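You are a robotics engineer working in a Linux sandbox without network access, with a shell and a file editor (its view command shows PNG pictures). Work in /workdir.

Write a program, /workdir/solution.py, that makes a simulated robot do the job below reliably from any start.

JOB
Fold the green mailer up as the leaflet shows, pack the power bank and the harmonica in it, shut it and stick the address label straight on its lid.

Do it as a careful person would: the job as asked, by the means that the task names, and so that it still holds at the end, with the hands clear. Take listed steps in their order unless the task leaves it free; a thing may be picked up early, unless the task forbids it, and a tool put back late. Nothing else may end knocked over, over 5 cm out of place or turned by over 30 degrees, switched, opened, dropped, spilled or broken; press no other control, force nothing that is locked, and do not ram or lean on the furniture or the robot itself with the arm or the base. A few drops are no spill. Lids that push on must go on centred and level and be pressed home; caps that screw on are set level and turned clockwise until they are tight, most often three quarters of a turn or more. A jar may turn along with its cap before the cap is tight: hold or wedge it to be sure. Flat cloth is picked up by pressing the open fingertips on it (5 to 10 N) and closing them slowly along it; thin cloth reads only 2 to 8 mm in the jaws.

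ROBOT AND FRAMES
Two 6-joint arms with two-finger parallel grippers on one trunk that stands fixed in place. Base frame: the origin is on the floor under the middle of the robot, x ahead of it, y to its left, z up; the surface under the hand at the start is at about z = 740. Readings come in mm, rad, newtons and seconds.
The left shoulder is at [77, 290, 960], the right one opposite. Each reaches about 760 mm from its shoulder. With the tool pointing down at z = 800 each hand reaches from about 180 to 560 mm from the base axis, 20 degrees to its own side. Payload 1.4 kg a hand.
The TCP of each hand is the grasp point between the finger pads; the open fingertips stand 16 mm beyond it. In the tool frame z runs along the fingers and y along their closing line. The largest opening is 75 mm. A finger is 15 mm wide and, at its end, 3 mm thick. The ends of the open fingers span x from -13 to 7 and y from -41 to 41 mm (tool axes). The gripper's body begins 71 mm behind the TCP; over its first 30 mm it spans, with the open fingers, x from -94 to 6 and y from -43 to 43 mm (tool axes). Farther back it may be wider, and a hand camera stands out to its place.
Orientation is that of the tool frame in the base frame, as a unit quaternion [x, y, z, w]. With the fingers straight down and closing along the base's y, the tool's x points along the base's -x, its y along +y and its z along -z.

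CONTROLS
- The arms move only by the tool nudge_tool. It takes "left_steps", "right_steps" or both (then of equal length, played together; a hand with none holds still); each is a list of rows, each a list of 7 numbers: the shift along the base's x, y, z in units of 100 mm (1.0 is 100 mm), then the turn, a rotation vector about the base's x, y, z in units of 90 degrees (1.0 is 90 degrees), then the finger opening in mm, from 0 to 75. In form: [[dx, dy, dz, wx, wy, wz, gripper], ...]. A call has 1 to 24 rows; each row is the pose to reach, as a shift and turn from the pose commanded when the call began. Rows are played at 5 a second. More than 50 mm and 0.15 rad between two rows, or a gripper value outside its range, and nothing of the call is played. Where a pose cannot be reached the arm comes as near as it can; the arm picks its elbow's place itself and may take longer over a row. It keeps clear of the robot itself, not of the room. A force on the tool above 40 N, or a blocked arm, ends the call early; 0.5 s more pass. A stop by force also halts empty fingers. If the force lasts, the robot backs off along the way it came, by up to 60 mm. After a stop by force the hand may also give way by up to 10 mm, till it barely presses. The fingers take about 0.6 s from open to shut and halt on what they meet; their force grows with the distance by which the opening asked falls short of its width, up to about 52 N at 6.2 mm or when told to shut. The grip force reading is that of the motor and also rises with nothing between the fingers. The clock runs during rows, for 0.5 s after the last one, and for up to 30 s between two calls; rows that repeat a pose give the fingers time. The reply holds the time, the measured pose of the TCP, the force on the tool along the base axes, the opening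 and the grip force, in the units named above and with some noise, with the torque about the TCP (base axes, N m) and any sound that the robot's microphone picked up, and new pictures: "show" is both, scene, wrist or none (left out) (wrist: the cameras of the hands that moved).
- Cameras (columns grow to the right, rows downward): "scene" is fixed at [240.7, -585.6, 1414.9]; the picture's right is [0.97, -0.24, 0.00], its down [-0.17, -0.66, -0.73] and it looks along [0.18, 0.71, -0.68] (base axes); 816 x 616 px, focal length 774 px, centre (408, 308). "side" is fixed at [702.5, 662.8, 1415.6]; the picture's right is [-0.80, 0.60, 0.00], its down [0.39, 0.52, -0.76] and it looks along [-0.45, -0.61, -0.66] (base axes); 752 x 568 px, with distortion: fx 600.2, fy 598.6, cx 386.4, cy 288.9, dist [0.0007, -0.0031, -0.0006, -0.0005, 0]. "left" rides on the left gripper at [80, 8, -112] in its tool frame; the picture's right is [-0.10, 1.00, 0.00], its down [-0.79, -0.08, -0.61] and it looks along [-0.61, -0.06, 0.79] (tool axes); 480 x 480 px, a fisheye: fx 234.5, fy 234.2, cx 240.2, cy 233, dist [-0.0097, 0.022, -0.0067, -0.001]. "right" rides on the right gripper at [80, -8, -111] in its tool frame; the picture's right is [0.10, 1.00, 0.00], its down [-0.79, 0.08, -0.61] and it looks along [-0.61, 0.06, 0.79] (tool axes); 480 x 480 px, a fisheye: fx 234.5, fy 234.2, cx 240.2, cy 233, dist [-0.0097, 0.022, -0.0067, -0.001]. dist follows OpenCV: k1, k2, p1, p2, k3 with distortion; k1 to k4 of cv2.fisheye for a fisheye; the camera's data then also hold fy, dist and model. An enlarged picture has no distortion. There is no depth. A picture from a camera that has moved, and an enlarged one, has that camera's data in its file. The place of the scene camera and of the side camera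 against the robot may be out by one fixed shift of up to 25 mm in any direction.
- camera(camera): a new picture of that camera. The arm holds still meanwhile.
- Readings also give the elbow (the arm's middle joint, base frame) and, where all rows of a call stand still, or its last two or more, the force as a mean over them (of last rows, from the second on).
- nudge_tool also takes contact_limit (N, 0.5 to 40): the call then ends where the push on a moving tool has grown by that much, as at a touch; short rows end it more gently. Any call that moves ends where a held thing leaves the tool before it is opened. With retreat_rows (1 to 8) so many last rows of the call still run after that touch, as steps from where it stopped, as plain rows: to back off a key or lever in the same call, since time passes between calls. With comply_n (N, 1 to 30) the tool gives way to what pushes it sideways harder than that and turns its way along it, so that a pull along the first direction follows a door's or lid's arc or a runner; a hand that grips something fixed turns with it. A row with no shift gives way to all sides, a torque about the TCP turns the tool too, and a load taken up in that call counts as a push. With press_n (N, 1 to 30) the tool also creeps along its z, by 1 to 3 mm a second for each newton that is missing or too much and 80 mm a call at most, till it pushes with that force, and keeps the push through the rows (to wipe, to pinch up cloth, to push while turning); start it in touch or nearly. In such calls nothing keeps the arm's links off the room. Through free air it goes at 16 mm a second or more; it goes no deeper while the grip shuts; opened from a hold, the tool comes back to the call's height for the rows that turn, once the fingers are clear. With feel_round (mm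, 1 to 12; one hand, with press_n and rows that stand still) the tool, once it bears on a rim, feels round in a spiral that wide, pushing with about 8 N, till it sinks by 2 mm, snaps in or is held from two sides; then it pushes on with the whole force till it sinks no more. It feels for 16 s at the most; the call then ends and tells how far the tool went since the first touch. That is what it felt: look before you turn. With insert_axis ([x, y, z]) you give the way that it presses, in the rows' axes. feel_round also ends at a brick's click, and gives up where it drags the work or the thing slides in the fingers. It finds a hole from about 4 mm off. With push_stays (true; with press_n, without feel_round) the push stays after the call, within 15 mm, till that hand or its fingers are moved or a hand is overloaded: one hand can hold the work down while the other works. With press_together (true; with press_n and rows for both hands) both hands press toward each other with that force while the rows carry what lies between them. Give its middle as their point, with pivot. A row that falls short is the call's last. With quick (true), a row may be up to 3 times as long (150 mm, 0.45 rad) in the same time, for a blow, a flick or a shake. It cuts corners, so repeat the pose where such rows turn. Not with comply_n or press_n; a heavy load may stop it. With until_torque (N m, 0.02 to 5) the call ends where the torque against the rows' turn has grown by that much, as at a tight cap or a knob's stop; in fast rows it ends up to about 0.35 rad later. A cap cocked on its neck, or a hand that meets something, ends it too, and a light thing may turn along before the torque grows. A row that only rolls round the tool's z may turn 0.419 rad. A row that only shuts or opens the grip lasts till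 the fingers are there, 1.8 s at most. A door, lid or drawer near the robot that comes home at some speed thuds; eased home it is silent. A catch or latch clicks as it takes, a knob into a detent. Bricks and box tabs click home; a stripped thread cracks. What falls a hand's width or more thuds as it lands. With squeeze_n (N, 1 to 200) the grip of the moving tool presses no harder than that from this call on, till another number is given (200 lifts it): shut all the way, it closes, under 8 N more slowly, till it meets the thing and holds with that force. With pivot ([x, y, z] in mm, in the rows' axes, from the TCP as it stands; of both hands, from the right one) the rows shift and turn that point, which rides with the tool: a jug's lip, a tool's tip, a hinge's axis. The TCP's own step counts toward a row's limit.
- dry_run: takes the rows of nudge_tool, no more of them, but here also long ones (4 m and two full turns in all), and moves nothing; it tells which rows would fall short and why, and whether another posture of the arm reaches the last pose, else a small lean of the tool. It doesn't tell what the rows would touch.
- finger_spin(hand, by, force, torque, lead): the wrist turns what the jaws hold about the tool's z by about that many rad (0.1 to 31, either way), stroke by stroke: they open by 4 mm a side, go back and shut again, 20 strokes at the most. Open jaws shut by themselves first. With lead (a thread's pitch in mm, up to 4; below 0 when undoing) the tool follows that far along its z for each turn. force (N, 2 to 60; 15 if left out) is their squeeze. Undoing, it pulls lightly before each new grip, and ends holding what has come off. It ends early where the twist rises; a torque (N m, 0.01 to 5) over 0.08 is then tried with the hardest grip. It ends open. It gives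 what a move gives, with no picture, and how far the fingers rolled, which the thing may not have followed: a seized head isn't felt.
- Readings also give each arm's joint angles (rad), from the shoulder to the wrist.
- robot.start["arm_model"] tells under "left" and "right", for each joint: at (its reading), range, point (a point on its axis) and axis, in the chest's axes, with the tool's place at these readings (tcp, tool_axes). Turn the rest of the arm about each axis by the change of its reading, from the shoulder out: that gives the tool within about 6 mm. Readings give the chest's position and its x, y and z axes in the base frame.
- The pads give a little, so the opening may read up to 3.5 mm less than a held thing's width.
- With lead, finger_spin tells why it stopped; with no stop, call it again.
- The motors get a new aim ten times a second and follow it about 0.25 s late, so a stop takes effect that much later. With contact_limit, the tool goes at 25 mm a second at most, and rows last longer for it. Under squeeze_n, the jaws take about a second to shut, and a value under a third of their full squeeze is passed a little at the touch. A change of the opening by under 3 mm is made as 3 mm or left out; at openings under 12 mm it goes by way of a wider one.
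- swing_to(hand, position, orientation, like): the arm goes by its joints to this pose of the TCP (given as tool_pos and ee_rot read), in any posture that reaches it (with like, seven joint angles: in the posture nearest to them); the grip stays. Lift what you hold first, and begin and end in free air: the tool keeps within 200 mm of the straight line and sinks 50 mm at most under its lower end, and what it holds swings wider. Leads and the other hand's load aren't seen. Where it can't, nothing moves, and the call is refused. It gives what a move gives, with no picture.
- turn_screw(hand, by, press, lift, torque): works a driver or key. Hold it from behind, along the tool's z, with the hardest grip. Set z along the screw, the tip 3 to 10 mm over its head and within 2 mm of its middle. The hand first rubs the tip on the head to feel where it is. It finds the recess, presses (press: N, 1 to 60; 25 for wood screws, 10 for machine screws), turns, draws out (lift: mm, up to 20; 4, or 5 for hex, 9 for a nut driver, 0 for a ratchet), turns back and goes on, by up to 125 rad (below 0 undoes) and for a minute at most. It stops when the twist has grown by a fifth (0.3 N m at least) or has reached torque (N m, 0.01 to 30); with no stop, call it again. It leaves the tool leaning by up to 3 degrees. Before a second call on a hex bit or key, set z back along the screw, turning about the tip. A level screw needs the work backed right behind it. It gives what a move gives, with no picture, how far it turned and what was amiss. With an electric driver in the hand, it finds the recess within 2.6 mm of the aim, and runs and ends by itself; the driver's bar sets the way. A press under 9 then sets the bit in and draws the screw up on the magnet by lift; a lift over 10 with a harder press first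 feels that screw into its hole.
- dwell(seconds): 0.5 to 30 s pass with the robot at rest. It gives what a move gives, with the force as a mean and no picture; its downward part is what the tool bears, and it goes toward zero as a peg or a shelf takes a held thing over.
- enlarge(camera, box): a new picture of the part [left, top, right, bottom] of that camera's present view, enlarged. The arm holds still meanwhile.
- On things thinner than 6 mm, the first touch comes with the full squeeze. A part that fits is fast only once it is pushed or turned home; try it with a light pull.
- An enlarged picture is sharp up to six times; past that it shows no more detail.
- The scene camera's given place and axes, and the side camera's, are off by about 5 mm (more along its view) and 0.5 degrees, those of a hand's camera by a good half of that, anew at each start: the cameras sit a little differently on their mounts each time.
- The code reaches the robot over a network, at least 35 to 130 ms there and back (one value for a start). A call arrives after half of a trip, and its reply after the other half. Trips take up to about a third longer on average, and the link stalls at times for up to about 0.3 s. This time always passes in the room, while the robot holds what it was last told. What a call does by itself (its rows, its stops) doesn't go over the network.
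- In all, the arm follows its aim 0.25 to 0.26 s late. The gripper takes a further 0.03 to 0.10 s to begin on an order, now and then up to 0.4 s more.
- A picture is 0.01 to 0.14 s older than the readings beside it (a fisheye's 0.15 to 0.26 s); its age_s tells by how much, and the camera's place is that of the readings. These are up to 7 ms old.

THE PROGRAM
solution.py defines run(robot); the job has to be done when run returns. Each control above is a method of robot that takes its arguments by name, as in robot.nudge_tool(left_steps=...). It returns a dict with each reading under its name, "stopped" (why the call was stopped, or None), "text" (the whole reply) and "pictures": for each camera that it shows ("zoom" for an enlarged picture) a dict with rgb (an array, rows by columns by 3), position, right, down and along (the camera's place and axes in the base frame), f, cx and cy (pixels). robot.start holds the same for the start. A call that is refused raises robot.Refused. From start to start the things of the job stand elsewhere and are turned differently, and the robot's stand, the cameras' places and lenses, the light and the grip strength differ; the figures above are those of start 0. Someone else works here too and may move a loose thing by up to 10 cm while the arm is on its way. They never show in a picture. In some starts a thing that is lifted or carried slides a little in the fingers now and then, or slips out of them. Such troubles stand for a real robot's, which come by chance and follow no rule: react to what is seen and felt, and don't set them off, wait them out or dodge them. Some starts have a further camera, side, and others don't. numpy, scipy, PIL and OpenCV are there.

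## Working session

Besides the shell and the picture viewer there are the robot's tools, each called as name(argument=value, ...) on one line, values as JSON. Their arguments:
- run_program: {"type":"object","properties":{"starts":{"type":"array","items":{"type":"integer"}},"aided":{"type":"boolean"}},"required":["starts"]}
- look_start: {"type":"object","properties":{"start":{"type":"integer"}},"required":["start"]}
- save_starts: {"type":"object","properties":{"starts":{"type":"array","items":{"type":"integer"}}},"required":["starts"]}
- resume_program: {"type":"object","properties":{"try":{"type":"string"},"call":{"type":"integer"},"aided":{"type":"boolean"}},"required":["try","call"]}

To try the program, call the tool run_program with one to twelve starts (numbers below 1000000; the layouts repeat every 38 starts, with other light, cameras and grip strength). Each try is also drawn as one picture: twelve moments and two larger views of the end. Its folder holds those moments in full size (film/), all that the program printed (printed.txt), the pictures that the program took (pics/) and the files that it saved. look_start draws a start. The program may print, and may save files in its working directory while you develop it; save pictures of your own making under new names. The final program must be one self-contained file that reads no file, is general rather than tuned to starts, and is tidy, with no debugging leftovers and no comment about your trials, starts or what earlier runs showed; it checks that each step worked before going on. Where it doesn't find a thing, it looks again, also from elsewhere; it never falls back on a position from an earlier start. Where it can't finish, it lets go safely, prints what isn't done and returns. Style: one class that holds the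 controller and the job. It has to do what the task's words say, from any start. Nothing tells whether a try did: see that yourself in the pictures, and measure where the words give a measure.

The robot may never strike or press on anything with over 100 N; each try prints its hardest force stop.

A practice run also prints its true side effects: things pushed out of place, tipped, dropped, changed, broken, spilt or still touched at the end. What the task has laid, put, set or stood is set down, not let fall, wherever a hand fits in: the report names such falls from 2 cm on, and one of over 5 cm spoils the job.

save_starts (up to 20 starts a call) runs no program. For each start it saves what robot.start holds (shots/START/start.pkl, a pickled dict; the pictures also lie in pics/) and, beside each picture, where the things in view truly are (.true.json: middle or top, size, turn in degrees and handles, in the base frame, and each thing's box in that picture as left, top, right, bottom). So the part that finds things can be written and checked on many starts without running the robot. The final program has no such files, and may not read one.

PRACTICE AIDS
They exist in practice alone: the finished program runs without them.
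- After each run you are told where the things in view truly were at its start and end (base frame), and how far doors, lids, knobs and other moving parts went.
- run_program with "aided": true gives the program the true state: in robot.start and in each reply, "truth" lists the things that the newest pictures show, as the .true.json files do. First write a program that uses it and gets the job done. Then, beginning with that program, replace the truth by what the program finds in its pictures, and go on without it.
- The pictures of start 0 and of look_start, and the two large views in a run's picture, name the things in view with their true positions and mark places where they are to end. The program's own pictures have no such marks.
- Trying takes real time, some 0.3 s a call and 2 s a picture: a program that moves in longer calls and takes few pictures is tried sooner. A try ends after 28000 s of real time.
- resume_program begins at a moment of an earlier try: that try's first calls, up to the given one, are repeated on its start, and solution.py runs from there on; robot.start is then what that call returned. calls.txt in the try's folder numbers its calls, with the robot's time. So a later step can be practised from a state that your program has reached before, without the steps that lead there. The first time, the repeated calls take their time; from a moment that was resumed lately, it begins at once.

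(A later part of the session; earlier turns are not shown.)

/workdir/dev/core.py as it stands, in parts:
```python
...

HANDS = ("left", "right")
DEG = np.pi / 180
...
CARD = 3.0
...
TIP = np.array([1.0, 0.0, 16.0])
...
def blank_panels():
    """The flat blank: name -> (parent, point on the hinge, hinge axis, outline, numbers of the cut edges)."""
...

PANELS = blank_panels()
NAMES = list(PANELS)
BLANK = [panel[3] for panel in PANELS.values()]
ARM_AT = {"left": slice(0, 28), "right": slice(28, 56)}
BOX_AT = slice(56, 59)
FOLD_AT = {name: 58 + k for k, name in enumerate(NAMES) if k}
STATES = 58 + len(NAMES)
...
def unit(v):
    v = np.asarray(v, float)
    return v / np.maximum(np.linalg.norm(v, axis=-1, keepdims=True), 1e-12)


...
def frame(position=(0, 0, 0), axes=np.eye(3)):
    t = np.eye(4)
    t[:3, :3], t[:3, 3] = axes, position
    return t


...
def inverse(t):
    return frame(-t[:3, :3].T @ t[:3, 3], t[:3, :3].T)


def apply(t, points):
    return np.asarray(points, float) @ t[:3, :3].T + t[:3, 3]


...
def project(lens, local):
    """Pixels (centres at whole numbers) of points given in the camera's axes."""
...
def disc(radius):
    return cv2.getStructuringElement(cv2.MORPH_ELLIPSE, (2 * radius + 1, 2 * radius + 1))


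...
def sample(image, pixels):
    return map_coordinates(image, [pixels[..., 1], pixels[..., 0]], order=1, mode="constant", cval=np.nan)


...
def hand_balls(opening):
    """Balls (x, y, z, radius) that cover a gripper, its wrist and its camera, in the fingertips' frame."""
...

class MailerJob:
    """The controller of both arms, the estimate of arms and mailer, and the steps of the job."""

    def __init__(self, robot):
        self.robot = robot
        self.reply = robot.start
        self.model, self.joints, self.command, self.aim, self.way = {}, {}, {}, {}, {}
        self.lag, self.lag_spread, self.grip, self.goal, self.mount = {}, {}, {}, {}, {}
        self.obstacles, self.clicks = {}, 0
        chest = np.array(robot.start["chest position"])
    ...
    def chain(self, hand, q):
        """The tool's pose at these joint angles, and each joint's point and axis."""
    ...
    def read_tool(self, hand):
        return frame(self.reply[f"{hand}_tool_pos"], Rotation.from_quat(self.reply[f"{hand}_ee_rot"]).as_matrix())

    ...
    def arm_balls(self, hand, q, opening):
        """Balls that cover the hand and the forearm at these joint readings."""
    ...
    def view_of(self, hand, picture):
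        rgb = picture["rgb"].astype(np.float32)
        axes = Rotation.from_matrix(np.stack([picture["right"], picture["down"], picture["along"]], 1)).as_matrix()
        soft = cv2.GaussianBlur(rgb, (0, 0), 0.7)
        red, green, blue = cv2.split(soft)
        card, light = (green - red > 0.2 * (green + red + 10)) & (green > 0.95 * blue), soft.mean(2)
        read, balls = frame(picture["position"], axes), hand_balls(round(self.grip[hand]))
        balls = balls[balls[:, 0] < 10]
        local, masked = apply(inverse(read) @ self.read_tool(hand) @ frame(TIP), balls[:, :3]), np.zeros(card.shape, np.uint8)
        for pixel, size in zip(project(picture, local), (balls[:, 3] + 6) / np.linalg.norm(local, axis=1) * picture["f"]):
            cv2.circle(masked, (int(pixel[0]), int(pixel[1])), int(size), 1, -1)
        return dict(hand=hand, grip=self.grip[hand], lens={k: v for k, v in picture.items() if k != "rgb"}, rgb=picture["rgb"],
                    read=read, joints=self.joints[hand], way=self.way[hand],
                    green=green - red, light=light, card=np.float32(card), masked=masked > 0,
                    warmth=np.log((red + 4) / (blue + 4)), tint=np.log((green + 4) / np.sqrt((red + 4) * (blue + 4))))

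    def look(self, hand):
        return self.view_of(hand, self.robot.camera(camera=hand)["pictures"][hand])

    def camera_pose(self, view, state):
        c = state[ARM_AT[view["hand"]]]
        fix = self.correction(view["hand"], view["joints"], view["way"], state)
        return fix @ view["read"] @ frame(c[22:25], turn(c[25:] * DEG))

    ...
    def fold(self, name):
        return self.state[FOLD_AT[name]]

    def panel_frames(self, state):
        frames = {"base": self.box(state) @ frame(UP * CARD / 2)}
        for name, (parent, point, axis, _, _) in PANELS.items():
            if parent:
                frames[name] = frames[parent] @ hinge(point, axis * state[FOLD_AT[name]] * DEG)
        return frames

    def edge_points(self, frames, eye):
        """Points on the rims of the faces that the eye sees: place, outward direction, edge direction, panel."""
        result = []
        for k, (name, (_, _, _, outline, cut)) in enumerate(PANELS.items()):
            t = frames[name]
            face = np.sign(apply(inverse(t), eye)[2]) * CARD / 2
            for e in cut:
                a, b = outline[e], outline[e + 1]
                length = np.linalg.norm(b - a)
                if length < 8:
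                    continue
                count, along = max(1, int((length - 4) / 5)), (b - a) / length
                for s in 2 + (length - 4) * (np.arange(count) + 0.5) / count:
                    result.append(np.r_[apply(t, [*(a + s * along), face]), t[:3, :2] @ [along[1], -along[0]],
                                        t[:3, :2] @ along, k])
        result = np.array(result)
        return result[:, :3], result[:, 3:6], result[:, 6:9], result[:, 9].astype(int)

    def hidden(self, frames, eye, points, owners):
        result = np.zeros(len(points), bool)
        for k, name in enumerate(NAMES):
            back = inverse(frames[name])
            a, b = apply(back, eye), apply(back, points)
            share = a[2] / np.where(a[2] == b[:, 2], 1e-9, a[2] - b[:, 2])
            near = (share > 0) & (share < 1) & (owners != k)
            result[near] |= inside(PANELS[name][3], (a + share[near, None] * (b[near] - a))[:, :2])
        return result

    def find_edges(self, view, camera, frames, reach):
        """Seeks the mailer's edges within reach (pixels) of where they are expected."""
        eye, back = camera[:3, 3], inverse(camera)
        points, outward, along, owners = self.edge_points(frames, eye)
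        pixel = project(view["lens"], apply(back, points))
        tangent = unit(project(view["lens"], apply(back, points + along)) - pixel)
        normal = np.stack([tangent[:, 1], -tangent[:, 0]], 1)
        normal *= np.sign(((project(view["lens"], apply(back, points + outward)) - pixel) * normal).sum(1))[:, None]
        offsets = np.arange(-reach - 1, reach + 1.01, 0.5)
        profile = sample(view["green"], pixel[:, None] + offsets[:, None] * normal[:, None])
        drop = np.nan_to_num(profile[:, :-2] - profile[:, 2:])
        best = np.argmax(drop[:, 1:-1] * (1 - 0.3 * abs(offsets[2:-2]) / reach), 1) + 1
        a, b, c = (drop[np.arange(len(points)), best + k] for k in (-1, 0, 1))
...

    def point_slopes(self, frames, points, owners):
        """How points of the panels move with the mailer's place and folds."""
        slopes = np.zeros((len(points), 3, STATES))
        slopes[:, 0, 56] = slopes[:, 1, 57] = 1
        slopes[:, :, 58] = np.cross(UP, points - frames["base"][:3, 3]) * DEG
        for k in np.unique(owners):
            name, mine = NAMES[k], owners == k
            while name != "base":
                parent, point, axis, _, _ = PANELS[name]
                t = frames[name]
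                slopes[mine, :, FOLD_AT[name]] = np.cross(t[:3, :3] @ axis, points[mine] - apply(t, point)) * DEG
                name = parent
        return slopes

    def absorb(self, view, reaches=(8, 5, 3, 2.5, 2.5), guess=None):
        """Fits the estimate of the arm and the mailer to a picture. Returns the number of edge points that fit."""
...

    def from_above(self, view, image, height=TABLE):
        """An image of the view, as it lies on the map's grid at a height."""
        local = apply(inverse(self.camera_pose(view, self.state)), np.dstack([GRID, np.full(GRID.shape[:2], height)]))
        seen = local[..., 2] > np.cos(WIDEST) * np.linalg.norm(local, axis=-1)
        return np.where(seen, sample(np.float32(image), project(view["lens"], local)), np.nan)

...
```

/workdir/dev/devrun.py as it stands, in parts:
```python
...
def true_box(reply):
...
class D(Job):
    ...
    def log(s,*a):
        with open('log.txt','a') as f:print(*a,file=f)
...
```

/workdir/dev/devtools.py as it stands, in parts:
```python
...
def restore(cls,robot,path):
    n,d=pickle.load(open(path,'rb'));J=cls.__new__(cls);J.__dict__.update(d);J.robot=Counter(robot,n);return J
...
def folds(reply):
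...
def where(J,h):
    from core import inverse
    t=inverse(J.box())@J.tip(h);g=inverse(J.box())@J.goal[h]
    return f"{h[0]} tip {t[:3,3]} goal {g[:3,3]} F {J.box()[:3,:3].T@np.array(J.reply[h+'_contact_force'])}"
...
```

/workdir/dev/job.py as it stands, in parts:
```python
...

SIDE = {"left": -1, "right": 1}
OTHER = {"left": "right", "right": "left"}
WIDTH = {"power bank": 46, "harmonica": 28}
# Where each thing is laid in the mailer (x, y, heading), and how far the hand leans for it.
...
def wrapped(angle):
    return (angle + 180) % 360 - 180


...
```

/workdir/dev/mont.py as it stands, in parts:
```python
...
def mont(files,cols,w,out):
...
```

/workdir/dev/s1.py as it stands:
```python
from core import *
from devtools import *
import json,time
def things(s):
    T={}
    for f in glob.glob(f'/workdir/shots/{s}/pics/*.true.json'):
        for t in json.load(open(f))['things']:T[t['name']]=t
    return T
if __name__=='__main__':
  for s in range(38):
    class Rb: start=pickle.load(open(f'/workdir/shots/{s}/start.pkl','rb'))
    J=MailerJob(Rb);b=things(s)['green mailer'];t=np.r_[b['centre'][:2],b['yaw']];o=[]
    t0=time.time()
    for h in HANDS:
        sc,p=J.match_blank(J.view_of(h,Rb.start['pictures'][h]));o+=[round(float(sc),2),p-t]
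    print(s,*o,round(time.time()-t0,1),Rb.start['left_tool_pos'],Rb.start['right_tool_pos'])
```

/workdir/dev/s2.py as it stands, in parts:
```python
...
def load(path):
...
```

View /workdir/view/a.png

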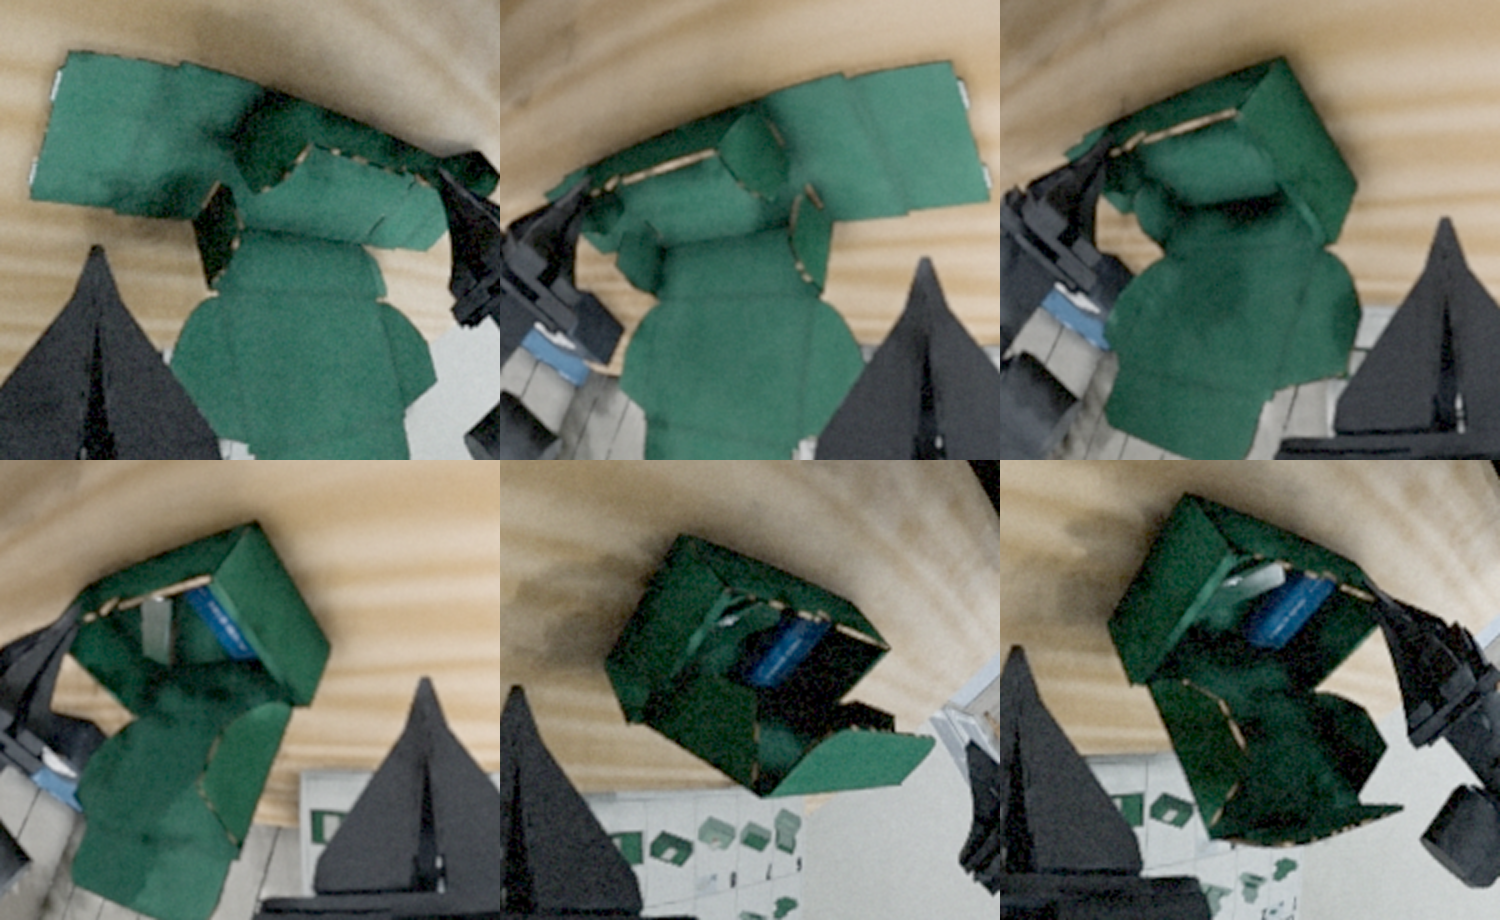

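```bash
cd /workdir; cp dev/core.py dev/core_v8.py; cp dev/job.py dev/job_v8.py; python - <<'E'
import re
s=open('dev/core.py').read()

s=s.replace('''PANELS = blank_panels()
NAMES = list(PANELS)
''','''def prism(outline, cut):
    """The planes (normal, offset) that bound a panel, and which of them are cut edges."""
    sides = np.roll(outline, -1, 0) - outline
    planes = np.c_[sides[:, 1], -sides[:, 0], np.zeros(len(sides))]
    planes = np.c_[planes, (planes[:, :2] * outline).sum(1)]
    outer = (planes[:, :2] @ outline.T).max(1) < planes[:, 3] + 1e-6
    return (np.vstack([planes[outer], (0, 0, 1, CARD / 2), (0, 0, -1, CARD / 2)]),
            np.r_[np.isin(np.arange(len(sides)), cut)[outer], False, False])


def branch(name):
    """A panel and all that hang on it."""
    return [name] + [below for child, panel in PANELS.items() if panel[0] == name for below in branch(child)]


PANELS = blank_panels()
PRISMS = {name: prism(*panel[3:]) for name, panel in PANELS.items()}
NAMES = list(PANELS)
''')

s=s.replace('''class MailerJob:
''','''def cast(frames, names, eye, rays, behind=None):
    """For rays (3 x n) from an eye: one over the distance to the nearest of some panels, and whether a cut edge is hit."""
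    nearest, edge = (np.zeros(rays.shape[1], np.float32), np.zeros(rays.shape[1], bool)) if behind is None else map(np.copy, behind)
    for name in names:
        planes, cut = PRISMS[name]
        normals = planes[:, :3] @ frames[name][:3, :3].T
        gaps = planes[:, 3] + normals @ (frames[name][:3, 3] - eye)
        crossings = np.float32(normals / gaps[:, None]) @ rays
        entry = crossings[gaps < 0].min(0, initial=1)
        hit = np.nonzero(entry > np.maximum(crossings[gaps > 0].max(0), nearest))[0]
        nearest[hit] = entry[hit]
        edge[hit] = (crossings[cut & (gaps < 0)][:, hit] == entry[hit]).any(0)
    return nearest, edge


def rays_through(lens, pixels):
    """The directions (camera axes) in which pixels of a fisheye look."""
    flat = (pixels + 0.5 - [lens["cx"], lens["cy"]]) / [lens["f"], lens["fy"]]
    radius, angles = np.linalg.norm(flat, axis=-1), np.linspace(0, 1.6, 200)
    angle = np.interp(radius, angles * np.polyval([*lens["dist"][::-1], 1], angles ** 2), angles)
    return np.c_[unit(flat) * np.sin(angle)[:, None], np.cos(angle)]


class MailerJob:
''')

a=s.index('    def edge_points(self'); b=s.index('    def point_slopes(')
s=s[:a]+'''    def edge_points(self, frames, eye):
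        """Points on the rims of the faces that the eye sees: place, outward direction, edge direction, panel."""
        result = []
        for k, name in enumerate(NAMES):
            t, outline = frames[name], PANELS[name][3]
            face = np.sign(apply(inverse(t), eye)[2]) * CARD / 2
            for a, b in zip(outline, np.roll(outline, -1, 0)):
                length = np.linalg.norm(b - a)
                count, along = int((length - 3) / 5), (b - a) / length
                for s in 2 + (length - 4) * (np.arange(count) + 0.5) / max(count, 1):
                    result.append(np.r_[apply(t, [*(a + s * along), face]), t[:3, :2] @ [along[1], -along[0]],
                                        t[:3, :2] @ along, k])
        result = np.array(result)
        return result[:, :3], result[:, 3:6], result[:, 6:9], result[:, 9].astype(int)

    def find_edges(self, view, camera, frames, reach):
        """Seeks the mailer's edges within reach (pixels) of where they are expected."""
        def hits(pixels):
            return cast(frames, NAMES, eye, np.float32(camera[:3, :3] @ rays_through(view["lens"], pixels).T))

        eye, back = camera[:3, 3], inverse(camera)
        points, outward, along, owners = self.edge_points(frames, eye)
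        pixel = project(view["lens"], apply(back, points))
        tangent = unit(project(view["lens"], apply(back, points + along)) - pixel)
        normal = np.stack([tangent[:, 1], -tangent[:, 0]], 1)
        normal *= np.sign(((project(view["lens"], apply(back, points + outward)) - pixel) * normal).sum(1))[:, None]
        offsets = np.arange(-reach - 1, reach + 1.01, 0.5)
        profile = sample(view["green"], pixel[:, None] + offsets[:, None] * normal[:, None])
        drop = np.nan_to_num(profile[:, :-2] - profile[:, 2:])
        best = np.argmax(drop[:, 1:-1] * (1 - 0.3 * abs(offsets[2:-2]) / reach), 1) + 1
        a, b, c = (drop[np.arange(len(points)), best + k] for k in (-1, 0, 1))
        offset = offsets[best + 1] + 0.5 * np.clip(0.5 * (a - c) / np.minimum(a - 2 * b + c, -1e-6), -1, 1) + TUNE["bias"]
        found = pixel + offset[:, None] * normal
        good = (b > TUNE["drop"]) & (b >= np.maximum(a, c)) & (sample(view["card"], found - 2.5 * normal) > 0.5)
        (within, _), (next_to, edge), (beyond, _) = (hits(pixel + step * normal) for step in (-0.2, 0.9, 3))
        good &= within * (np.linalg.norm(points - eye, axis=1) - 2) < 1
        good &= edge | (next_to == 0) & (beyond == 0) & (sample(view["light"], found + 3 * normal) > 45)
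        return points[good], owners[good], found[good], normal[good]

'''+s[b:]
s=s.replace('green=green - red,','green=green - TUNE["red"] * red,')
s=s.replace('HANDS = ("left", "right")','TUNE = dict(bias=-0.2, drop=7, red=1.0, tan=3, prior=15)\nHANDS = ("left", "right")')

s=s.replace('''    def from_above(self''','''    def sight_lines(self, view):
        """Rays through the pixels round the mailer, with what each tells for a green face and for a cut edge."""
        camera, (red, green, blue) = self.camera_pose(view, self.state), cv2.split(cv2.GaussianBlur(np.float32(view["rgb"]), (0, 0), 0.7))
        face = np.clip((green - red - 0.12 * (green + red)) / 5, -1, 1) * (green > 0.9 * blue - 2)
        face = np.where((view["light"] < 60) & (red < 1.15 * green + 2), np.maximum(face, 0), face)
        ridge = cv2.morphologyEx(red, cv2.MORPH_TOPHAT, disc(3)) * (red > 0.9 * blue) * (cv2.blur(view["card"], (7, 7)) > 0.3)
        edge = cv2.GaussianBlur(cv2.dilate(np.clip((ridge - 6) / 25, 0, 1), disc(1)), (0, 0), 0.7)
        rows, columns = np.indices(face.shape)
        close = cv2.dilate(view["card"], disc(45)) > 0
        chosen = ~view["masked"] & close & ((edge > 0.15) | (rows % 2 == 0) & (columns % 2 == 0))
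        rays = camera[:3, :3] @ rays_through(view["lens"], np.c_[columns[chosen], rows[chosen]]).T
        weight = np.where(edge > 0.15, 1, 4)[chosen]
        return camera[:3, 3], np.float32(rays), weight * (face * (1 - edge))[chosen], weight * TUNE["tan"] * edge[chosen]

    def agreement(self, lines, state, names=NAMES, behind=(None, None, None)):
        """How well the mailer in a state agrees with the sight lines of some views."""
        frames, total = self.panel_frames(state), 0.0
        for (eye, rays, face, edge), rest in zip(lines, behind):
            nearest, cut = cast(frames, names, eye, rays, rest)
            total += face @ ((nearest > 0) & ~cut) + edge @ cut
        return total

    def climb(self, lines, state, steps):
        """Shifts and turns the mailer while that agrees better with the sight lines."""
        best = self.agreement(lines, state)
        moves = np.zeros((6, STATES))
        moves[:, BOX_AT] = np.vstack([np.eye(3), -np.eye(3)]) * [1, 1, 0.4]
        for step in steps:
            while True:
                scores = [self.agreement(lines, state + step * move) for move in moves]
                if max(scores) < best + 3:
                    break
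                best, state = max(scores), state + step * moves[np.argmax(scores)]
        return state

    def turn_folds(self, lines, state, expected):
        """Sets one fold after another to the angle that agrees best with the sight lines."""
        state = state.copy()
        for name, k in FOLD_AT.items():
            moving, frames = branch(name), self.panel_frames(state)
            behind = [cast(frames, [other for other in NAMES if other not in moving], *line[:2]) for line in lines]

            def worth(angle):
                trial = np.r_[state[:k], angle, state[k + 1:]]
                return self.agreement(lines, trial, moving, behind) - TUNE["prior"] * np.log(1 + ((angle - expected[k]) / 5) ** 2)

            angle = max([state[k], *np.arange(-50 if "ear" in name else -8, 116, 6.0)], key=worth)
            state[k] = max(angle + np.array([0, -3, -1.5, 1.5, 3]), key=worth)
        return state

    def fit_mailer(self, views, before):
        """Fits the mailer's place and folds to some views. They may be as expected, as they were before, or otherwise."""
        lines, expected = [self.sight_lines(view) for view in views], self.state.copy()
        choices = [np.r_[expected[:59], (before + share * (expected - before))[59:]] for share in (1, 0.8, 0.6, 0.4, 0.2, 0)]
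        state = max(choices, key=lambda choice: self.agreement(lines, choice) - 0.5 * abs(choice - expected).sum())
        for _ in range(3):
            last, state = state, self.turn_folds(lines, self.climb(lines, state, (6, 2)), expected)
            if abs(state - last).max() < 7:
                break
        self.searched = state.copy()
        self.state, self.spread = state, np.diag(np.r_[np.full(56, 0.001), 3, 3, 1, np.full(STATES - 59, 3)] ** 2)
        return [self.absorb(view, (3, 2.5, 2.5)) for view in views]

    def from_above(self''')

s=s.replace('''        read, balls = frame(picture["position"], axes), hand_balls(round(self.grip[hand]))
        balls = balls[balls[:, 0] < 10]
        local, masked = apply(inverse(read) @ self.read_tool(hand) @ frame(TIP), balls[:, :3]), np.zeros(card.shape, np.uint8)
        for pixel, size in zip(project(picture, local), (balls[:, 3] + 6) / np.linalg.norm(local, axis=1) * picture["f"]):
            cv2.circle(masked, (int(pixel[0]), int(pixel[1])), int(size), 1, -1)
''','''        read, balls = frame(picture["position"], axes), hand_balls(round(self.grip[hand]))
        balls = balls[balls[:, 0] < 10]
        local, masked = apply(inverse(read) @ self.read_tool(hand) @ frame(TIP), balls[:, :3]), np.zeros(card.shape, np.uint8)
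        for pixel, size in zip(project(picture, local), (balls[:, 3] + 6) / np.linalg.norm(local, axis=1) * picture["f"]):
            cv2.circle(masked, (int(pixel[0]), int(pixel[1])), int(size), 1, -1)
''')
open('dev/core.py','w').write(s)
E
cat dev/mock.py | head -40; cat dev/s2.py
```

```text
import sys,pickle,inspect
sys.path.insert(0,'/workdir/dev')
from job import *
from devtools import *
class Mock(Job):
    def __init__(s,x=420,y=0,yaw=-90,quiet=False):
        class Rb: start=pickle.load(open('/workdir/shots/29/start.pkl','rb'))
        Job.__init__(s,Rb);s.prepare();s.state[BOX_AT]=[x,y,yaw];s.q={};s.quiet=quiet;s.seen={}
        s.poses={}
        for h in HANDS:
            s.goal[h]=s.at(h,(235,-40,140),-80,15,-15);s.joints[h]=s.motors_for(h,s.goal[h],s.joints[h])[0];s.grip[h]=0
    def tip(s,h):return s.goal.get(h,np.eye(4))
    def folded(s,angles):
        s.anim=dict(angles);return Job.folded(s,angles)
    def at(s,*a,**k):
        p=Job.at(s,*a,**k)
        if getattr(s,'anim',None):s.poses[np.round(p[:3,3]).tobytes()]=s.anim;s.anim=None
        return p
    def settle(s,*a):pass
    def lift(s,hand,edge,y,radius,attitude,angle,radial=6.):
        r=Job.lift(s,hand,edge,y,radius,attitude,angle,radial);return angle
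    def dwell(s,*a):pass
    def play(s,tracks,free=True,rest=1,**o):
        st=[f for f in inspect.stack(0)[1:12] if f.filename.endswith('job.py')]
        tag='/'.join(f'{f.function}:{f.lineno}' for f in [f for f in st[::-1] if f.function not in('run','attempt','fold_walls','fold_sides','close_lid','pack_things','label_lid','find_room','steady','stick_label')][:1])
        worst={}
        def rec(k,v,info):
            if v<worst.get(k,(1e9,))[0]:worst[k]=(v,info)
        for k in range(len(list(tracks.values())[0])):
            for h,tr in tracks.items():
                pose,op,push=tr[k]
                p2=s.leaned_clear(h,pose,op);rec('leaned',5-np.linalg.norm(turn_of(p2[:3,:3]@pose[:3,:3].T))/DEG,(h[0],np.round(s.local(h,pose[:3,3])).tolist()));q,miss=s.motors_for(h,p2,s.joints[h]);s.joints[h]=q;s.goal[h]=pose;s.grip[h]=op
                lim=s.model[h]['range'];m=np.minimum(q-lim[:,0],lim[:,1]-q)/DEG
                here=np.round(s.local(h,pose[:3,3])).astype(int).tolist()
                rec('reach',-miss+1 if miss>1 else 99,(h[0],here));rec('J%d'%(m.argmin()+1),m.min(),(h[0],here))
                if push is not None:
                    t,p,a=s.chain(h,q);aim=q+np.cross(a,apply(t,TIP)-p)@push/STIFFNESS
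                    rec('offset',100-np.linalg.norm(s.chain(h,aim)[0][:3,3]-t[:3,3]),(h[0],here))
                    m=np.minimum(aim-lim[:,0],lim[:,1]-aim)/DEG;rec('J%d'%(m.argmin()+1),m.min(),(h[0],here))
            fr=Job.folded(s,s.poses.get(np.round(pose[:3,3]).tobytes(),{}))
from job import *
from devtools import *
from s1 import things
from mont import mont
def load(path):
    class Rb: start=None;Refused=Exception
    J=restore(Job,Rb,path)
    for v in J.views:
        J.read_tool=lambda h:J.chain(h,v['joints'])[0];J.grip[v['hand']]=v.get('grip',75)
        w=J.view_of(v['hand'],dict(v['lens'],rgb=v['rgb']))
        for k in w:
            if k not in('joints','way'):v[k]=w[k]
    del J.read_tool
    return J
if __name__=='__main__':
  ims=[]
  for s in (0,4,13,18,24,31,32,33):
    J=load(f'/workdir/runs/062_start{s}/ck_survey.pkl')
    votes=np.zeros(GRID.shape[:2]);seen=votes.copy();o=[]
    for v in J.views:
        r,g,b=cv2.split(cv2.GaussianBlur(v['rgb'],(0,0),0.7)+4)
        u,w=np.log(r/b),np.log(r/g)
        wood=(u>0.25)&(w>0.2*u)&(w<0.62*u)&(r>50)
        o.append((np.percentile(u[wood],[2,50,98]),np.percentile((w/u)[wood],[2,50,98])))
        m=J.from_above(v,(wood|(v['card']>0)).astype(np.float32))
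        votes+=np.nan_to_num(m)>0.7;seen+=np.nan_to_num(J.from_above(v,v['light']))>50
    print(s,np.round(np.min(o,0)*100).ravel(),np.round(np.max(o,0)*100).ravel())
    im=np.dstack([np.where(votes>0,0,np.minimum(seen*60,200)),np.minimum(votes*90,255),votes*0]).astype(np.uint8)[::-1,::-1].copy()
    cv2.putText(im,str(s),(3,14),0,0.5,(255,255,255),1)
    for x in(200,400,600):cv2.line(im,(195,250-x//4),(205,250-x//4),(0,0,255))
    ims.append(im)
  mont(ims,3,500,'/workdir/view/a.png')
```

```bash
cd /workdir; python - <<'E'
s=open('dev/core.py').read()
a=s.index('        read, balls = frame(picture["position"], axes)');b=s.index('    def look(self')
s=s[:a]+'''        view = dict(hand=hand, grip=self.grip[hand], lens={k: v for k, v in picture.items() if k != "rgb"}, rgb=picture["rgb"],
                    read=frame(picture["position"], axes), joints=self.joints[hand], way=self.way[hand],
                    green=green - TUNE["red"] * red, light=light, card=np.float32(card),
                    warmth=np.log((red + 4) / (blue + 4)), tint=np.log((green + 4) / np.sqrt((red + 4) * (blue + 4))))
        own, other = hand_balls(round(self.grip[hand])), self.arm_balls(OTHER[hand], self.joints[OTHER[hand]], self.grip[OTHER[hand]])
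        own, masked = own[own[:, 0] < 10], np.zeros(card.shape, np.uint8)
        for to_camera, balls in ((inverse(view["read"]) @ self.read_tool(hand) @ frame(TIP), own),
                                 (inverse(self.camera_pose(view, self.state)), other)):
            local = apply(to_camera, balls[:, :3])
            for pixel, size in zip(project(picture, local), (balls[:, 3] + 6) / np.linalg.norm(local, axis=1) * picture["f"]):
                cv2.circle(masked, (int(pixel[0]), int(pixel[1])), int(size), 1, -1)
        return dict(view, masked=masked > 0)

'''+s[b:]
s=s.replace('HANDS = ("left", "right")\n','HANDS = ("left", "right")\nOTHER = {"left": "right", "right": "left"}\nSIDE = {"left": -1, "right": 1}\n')
open('dev/core.py','w').write(s)
s=open('dev/job.py').read()
s=s.replace('SIDE = {"left": -1, "right": 1}\nOTHER = {"left": "right", "right": "left"}\n','')
open('dev/job.py','w').write(s)
E
cat > dev/v1.py <<'E'
import sys,glob,re,time,core
from job import *
from devtools import *
from devrun import true_box,brief
def sees(run):
    """[(n,[look dicts])]"""
    out=[];L=open(run+'/log.txt').read().split('\n')
    for l in L:
        m=re.match(r'#(\d+) see',l)
        if not m:continue
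        n=int(m[1]);d=pickle.load(open(f'{run}/v/{n}.pkl','rb'));ds=[d]
        if d['holder'][0] is None:ds.insert(0,pickle.load(open(f'{run}/v/{n-1}.pkl','rb')))
        out.append((n,ds))
    return out
def job_of(run):
    class Rb: start=None;Refused=Exception
    return restore(Job,Rb,sorted(glob.glob(run+'/ck_*.pkl'))[0])
def view(J,d):
    h=d['hand'];J.joints[h]=d['joints'];J.way[h]=d['way'];J.grip[h]=d['grip'];J.joints[OTHER[h]],J.grip[OTHER[h]]=d['other']
    J.read_tool=lambda h:J.chain(h,d['joints'])[0]
    return J.view_of(h,dict(d['lens'],rgb=d['rgb']))
def draw(J,v,state=None,zoom=2):
    cam=J.camera_pose(v,J.state);px=np.indices((480,480))[::-1].reshape(2,-1).T
    im=(255*(v['rgb'][:,:,::-1]/255.)**0.6).astype(np.uint8);im[v['masked']]//=2
    im=cv2.resize(im,None,fx=zoom,fy=zoom,interpolation=cv2.INTER_CUBIC)
    fr=J.panel_frames(J.state if state is None else state);P,_,_,o=J.edge_points(fr,cam[:3,3]);d=P-cam[:3,3]
    n,_=cast(fr,NAMES,cam[:3,3],np.float32(unit(d).T));vis=n*(np.linalg.norm(d,axis=1)-3)<1
    u=(project(v['lens'],apply(inverse(cam),P))+.5)*zoom
    for p in u[vis]:cv2.circle(im,(int(p[0]),int(p[1])),1,(0,0,255),-1)
    if 'edges' in v:
        for p in (v['edges'][0]+.5)*zoom:cv2.circle(im,(int(p[0]),int(p[1])),1,(255,255,0),-1)
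    c=np.clip(((u.min(0)+u.max(0))/2).astype(int),140*zoom,340*zoom)
    return im[c[1]-140*zoom:c[1]+140*zoom,c[0]-140*zoom:c[0]+140*zoom]
def test(run,only=None,chain=True):
    J=job_of(run);S=sees(run);before=S[0][1][0]['state'].copy();ims=[];E=[];last=None
    for n,ds in S:
        st=ds[0]['state'].copy();f={}
        for d in ds:f.update(folds(d))
        b=true_box(ds[-1]);b=true_box(ds[0]) if b is None else b
        after=st.copy()
        for k,v in f.items():after[FOLD_AT[k]]=v
        if only is None or n in only:
            J.state=st.copy();J.spread=ds[0]['spread'].copy();b0=before.copy()
            if chain and last is not None and only is None:
                same=abs(st-before)<1e-6;same[:59]=False;J.state[same]=last[same];b0[59:]=last[59:]
            vs=[view(J,d) for d in ds];t=time.time();c=J.fit_mailer(vs,b0);t=time.time()-t;last=J.state.copy()
            e=np.r_[(J.state[BOX_AT]-b)[:2],wrapped(J.state[58]-b[2])] if b is not None else np.full(3,np.nan)
            bad={k.replace('right ','R').replace('left ','L').replace(' ',''):(round(J.fold(k)),round(v)) for k,v in f.items() if abs(J.fold(k)-v)>4}
            E.append((n,''.join(d['hand'][0] for d in ds),ds[0]['step'][:22],c,e,bad,t))
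            if only:ims+=[draw(J,v) for v in vs]
        before=after
    return E,ims
if __name__=='__main__':
    run=f'/workdir/runs/{sys.argv[1]}';only=[int(a) for a in sys.argv[2:]] or None
    E,ims=test(run,only)
    for n,h,step,c,e,bad,t in E:print(n,h,step,c,e,str(bad).replace("'","").replace(' ',''),f'{t:.0f}s')
    if ims:
        from mont import mont
        mont(ims,3,560,'/workdir/view/a.png')
E
cd dev; time python v1.py 063_start37
```

```text
146 lr  [124, 133] [ 3.8 -2.1 -0.1] {} 1s
152 l lift the back wall [108] [ 5.0 -2.8  0.1] {} 1s
179 l lift the back wall [105] [ 2.2  1.8 -0.0] {Rfrontear:(-4,0)} 1s
191 l raise the back wall [92] [ 5.9  1.1 -0.0] {} 1s
201 l raise the back wall [115] [ 5.7  1.0 -0.1] {Rfrontear:(-4,0)} 1s
211 l raise the back wall [108] [5.3 1.0 0.0] {} 1s
215 lr raise the front wall [117, 109] [ 3.8 -1.5 -0.4] {} 1s
240 lr raise the front wall [113, 91] [ 4.8 -1.7 -0.2] {} 1s
245 r crease the front wall [80] [ 4.6 -1.6 -0.2] {} 1s
263 r crease the front wall [60] [ 2.9 -0.4  0.1] {Lfrontear:(-23,-31)} 1s
267 lr crease the back wall [109, 70] [ 4.0 -1.9  0.0] {Lfrontear:(-26,-31)} 1s
273 r crease the back wall [74] [ 4.1 -1.2 -0.1] {Lfrontear:(-26,-31)} 1s
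293 r crease the back wall [65] [ 4.8 -3.5  0.2] {Lfrontear:(-24,-31),Lbackear:(-29,-22),Lwing:(12,19)} 1s
297 lr turn the right back ea [105, 77] [ 2.8 -0.9 -0.3] {Lfrontear:(-25,-31)} 1s
306 r turn the right back ea [53] [ 2.4 -0.6 -0.1] {} 1s
324 r turn the right back ea [69] [ 3.1 -2.8 -0.2] {} 1s
342 r turn the right front e [76] [ 1.2 -2.1 -0.1] {} 1s
348 lr turn the left back ear [110, 79] [ 4.4 -1.8 -0.3] {} 1s
354 l turn the left back ear [112] [ 5.4 -2.0 -0.3] {} 1s
372 l turn the left back ear [106] [ 6.7 -0.3  0.1] {} 1s
391 l turn the left front ea [113] [ 2.7 -1.2 -0.3] {} 1s
402 l flatten the left wing [112] [7.1 0.4 0.7] {lid:(-4,1)} 1s
419 l raise the left side [96] [4.6 1.0 0.2] {Rbackear:(90,86),lid:(-4,0)} 1s
433 l set the back wall upri [99] [-1.9 -5.4 -0.7] {Rwing:(5,0),Ltop:(6,1)} 1s
468 l latch the left side [49] [ 4.1 -1.4  0.0] {Rbackear:(91,86),Rwing:(6,0)} 1s
474 lr raise the right side [76, 55] [ 5.2 -2.8 -0.1] {Rwing:(5,0),Ltop:(89,94)} 1s
482 r raise the right side [59] [ 2.0 -0.7  0.5] {Lbackear:(85,90)} 1s
499 r raise the right side [43] [ 2.6 -4.1 -0.5] {Lbackear:(85,90)} 1s
528 r latch the right side [26] [ 2.7 -1.6  0.1] {Ltop:(89,93),Lbackear:(85,90),lid:(3,-2)} 1s
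534 lr latch the right side [61, 59] [ 3.9 -2.5 -0.0] {Rwing:(4,-2),Ltop:(88,93),Rtop:(90,95),Rinner:(90,85),back:(85,90),lid:(4,-2)} 1s
556 lr pack the power bank [60, 41] [ 3.4 -2.2  0.1] {Rwing:(4,-2),Rtop:(89,95),Ltop:(88,93),Rinner:(90,85),lid:(3,-2)} 1s
579 lr pack the harmonica [68, 43] [ 4.6 -3.1 -0.1] {Rwing:(5,-2),Rtop:(89,94),Ltop:(88,93),Rinner:(90,86)} 1s
585 l fold the left wing [46] [ 4.9 -3.9 -0.3] {Rtop:(89,94),Rinner:(90,86),Rwing:(4,-1),Ltop:(88,93)} 0s
601 l fold the left wing [52] [ 7.0 -4.4 -0.2] {Rtop:(89,94),Rinner:(90,86),front:(85,90),Rwing:(3,-1),Ltop:(99,93)} 1s
607 lr fold the right wing [67, 21] [ 5.1 -3.2  0.2] {Rwing:(6,-1),Rtop:(89,94),Ltop:(98,93),Rinner:(90,86)} 1s
614 r fold the right wing [16] [ 5.8 -0.1  1.6] {Ltop:(98,93),Louter:(85,90),Rwing:(4,-1),Rtop:(89,94)} 1s
631 r fold the right wing [11] [ 3.9  0.8 -0.6] {Ltop:(98,93),Lbackear:(84,90),Rtop:(89,94)} 1s
650 r fold the tuck flap [12] [3.3 6.4 0.5] {Ltop:(98,93),Lbackear:(84,90),Rtop:(89,94)} 1s
656 lr crease the lid [31, 7] [ 2.1 -2.3 -0.3] {Rtop:(89,94),Ltop:(98,93),Lwing:(51,94),Rinner:(90,86),lid:(-3,1)} 1s
668 lr crease the lid [75, 39] [ 6.1 -2.9 -0.3] {Lwing:(24,94),Rwing:(97,92),Ltop:(98,93),Rtop:(89,94),Rinner:(90,86),front:(85,90)} 1s
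702 lr shut the lid [50, 22] [ 5.7 -4.1 -0.2] {Ltop:(98,93),Rtop:(89,94),Lfrontear:(85,90),Lwing:(22,94),Rinner:(90,86),Rwing:(97,92),front:(85,90)} 1s
773 lr stick the label on [39, 20] [ 4.9 -3.9 -0.1] {Rtop:(89,94),Ltop:(98,93),Lfrontear:(85,90),Rinner:(90,86),Rwing:(97,92),Lwing:(21,94)} 1s
real	0m35.796s
user	1m0.688s
sys	0m0.236s
```

```bash
cd /workdir; for s in 0 2 4 26 33 37; do grep -m1 " see " runs/063_start$s/log.txt; grep " blank .*err" runs/063_start$s/log.txt | tail -1; done; cd dev; export OMP_NUM_THREADS=1 OPENBLAS_NUM_THREADS=1; python v1.py 063_start37 293 433 650 656 668 | cut -c1-150
```

```text
#114 see [326.0  14.0 -88.6] moved [0.3 0.2 0.1] {}
  blank True err [ 0.4 -0.4 -0.1]
#132 see [345.0   3.0 -93.3] moved [-0.0  0.4 -0.2] {}
  blank True err [ 0.8 -0.9  0.1]
#225 see [357.0  -2.0 -91.9] moved [ 2.8 -1.9  0.2] {}
  blank True err [-2.0  2.1 -0.2]
#100 see [363.0  37.0 -88.6] moved [ 0.7 -0.2  0.0] {}
  blank True err [-0.2  0.6  0.1]
#188 see [325.0 -27.0 -83.9] moved [ 0.7 -1.5  0.0] {}
  blank True err [ 1.3  1.3 -0.1]
#146 see [334.0   4.0 -87.5] moved [-0.4  1.1  0.1] {}
  blank True err [ 2.5 -1.1  0.1]
293 r crease the back wall [63] [ 4.6 -3.1  0.2] {Lfrontear:(-22,-31),Lbackear:(-36,-22),Lwing:(11,19)} 1s
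433 l set the back wall upri [95] [-2.0 -5.4 -0.6] {Rwing:(11,0)} 1s
650 r fold the tuck flap [18] [ 3.0  5.0 -0.2] {Rwing:(86,92)} 1s
656 lr crease the lid [41, 14] [ 3.7 -2.2  0.3] {} 1s
668 lr crease the lid [69, 46] [ 5.2 -2.5  0.0] {Lwing:(98,94),Rwing:(96,92)} 1s
```

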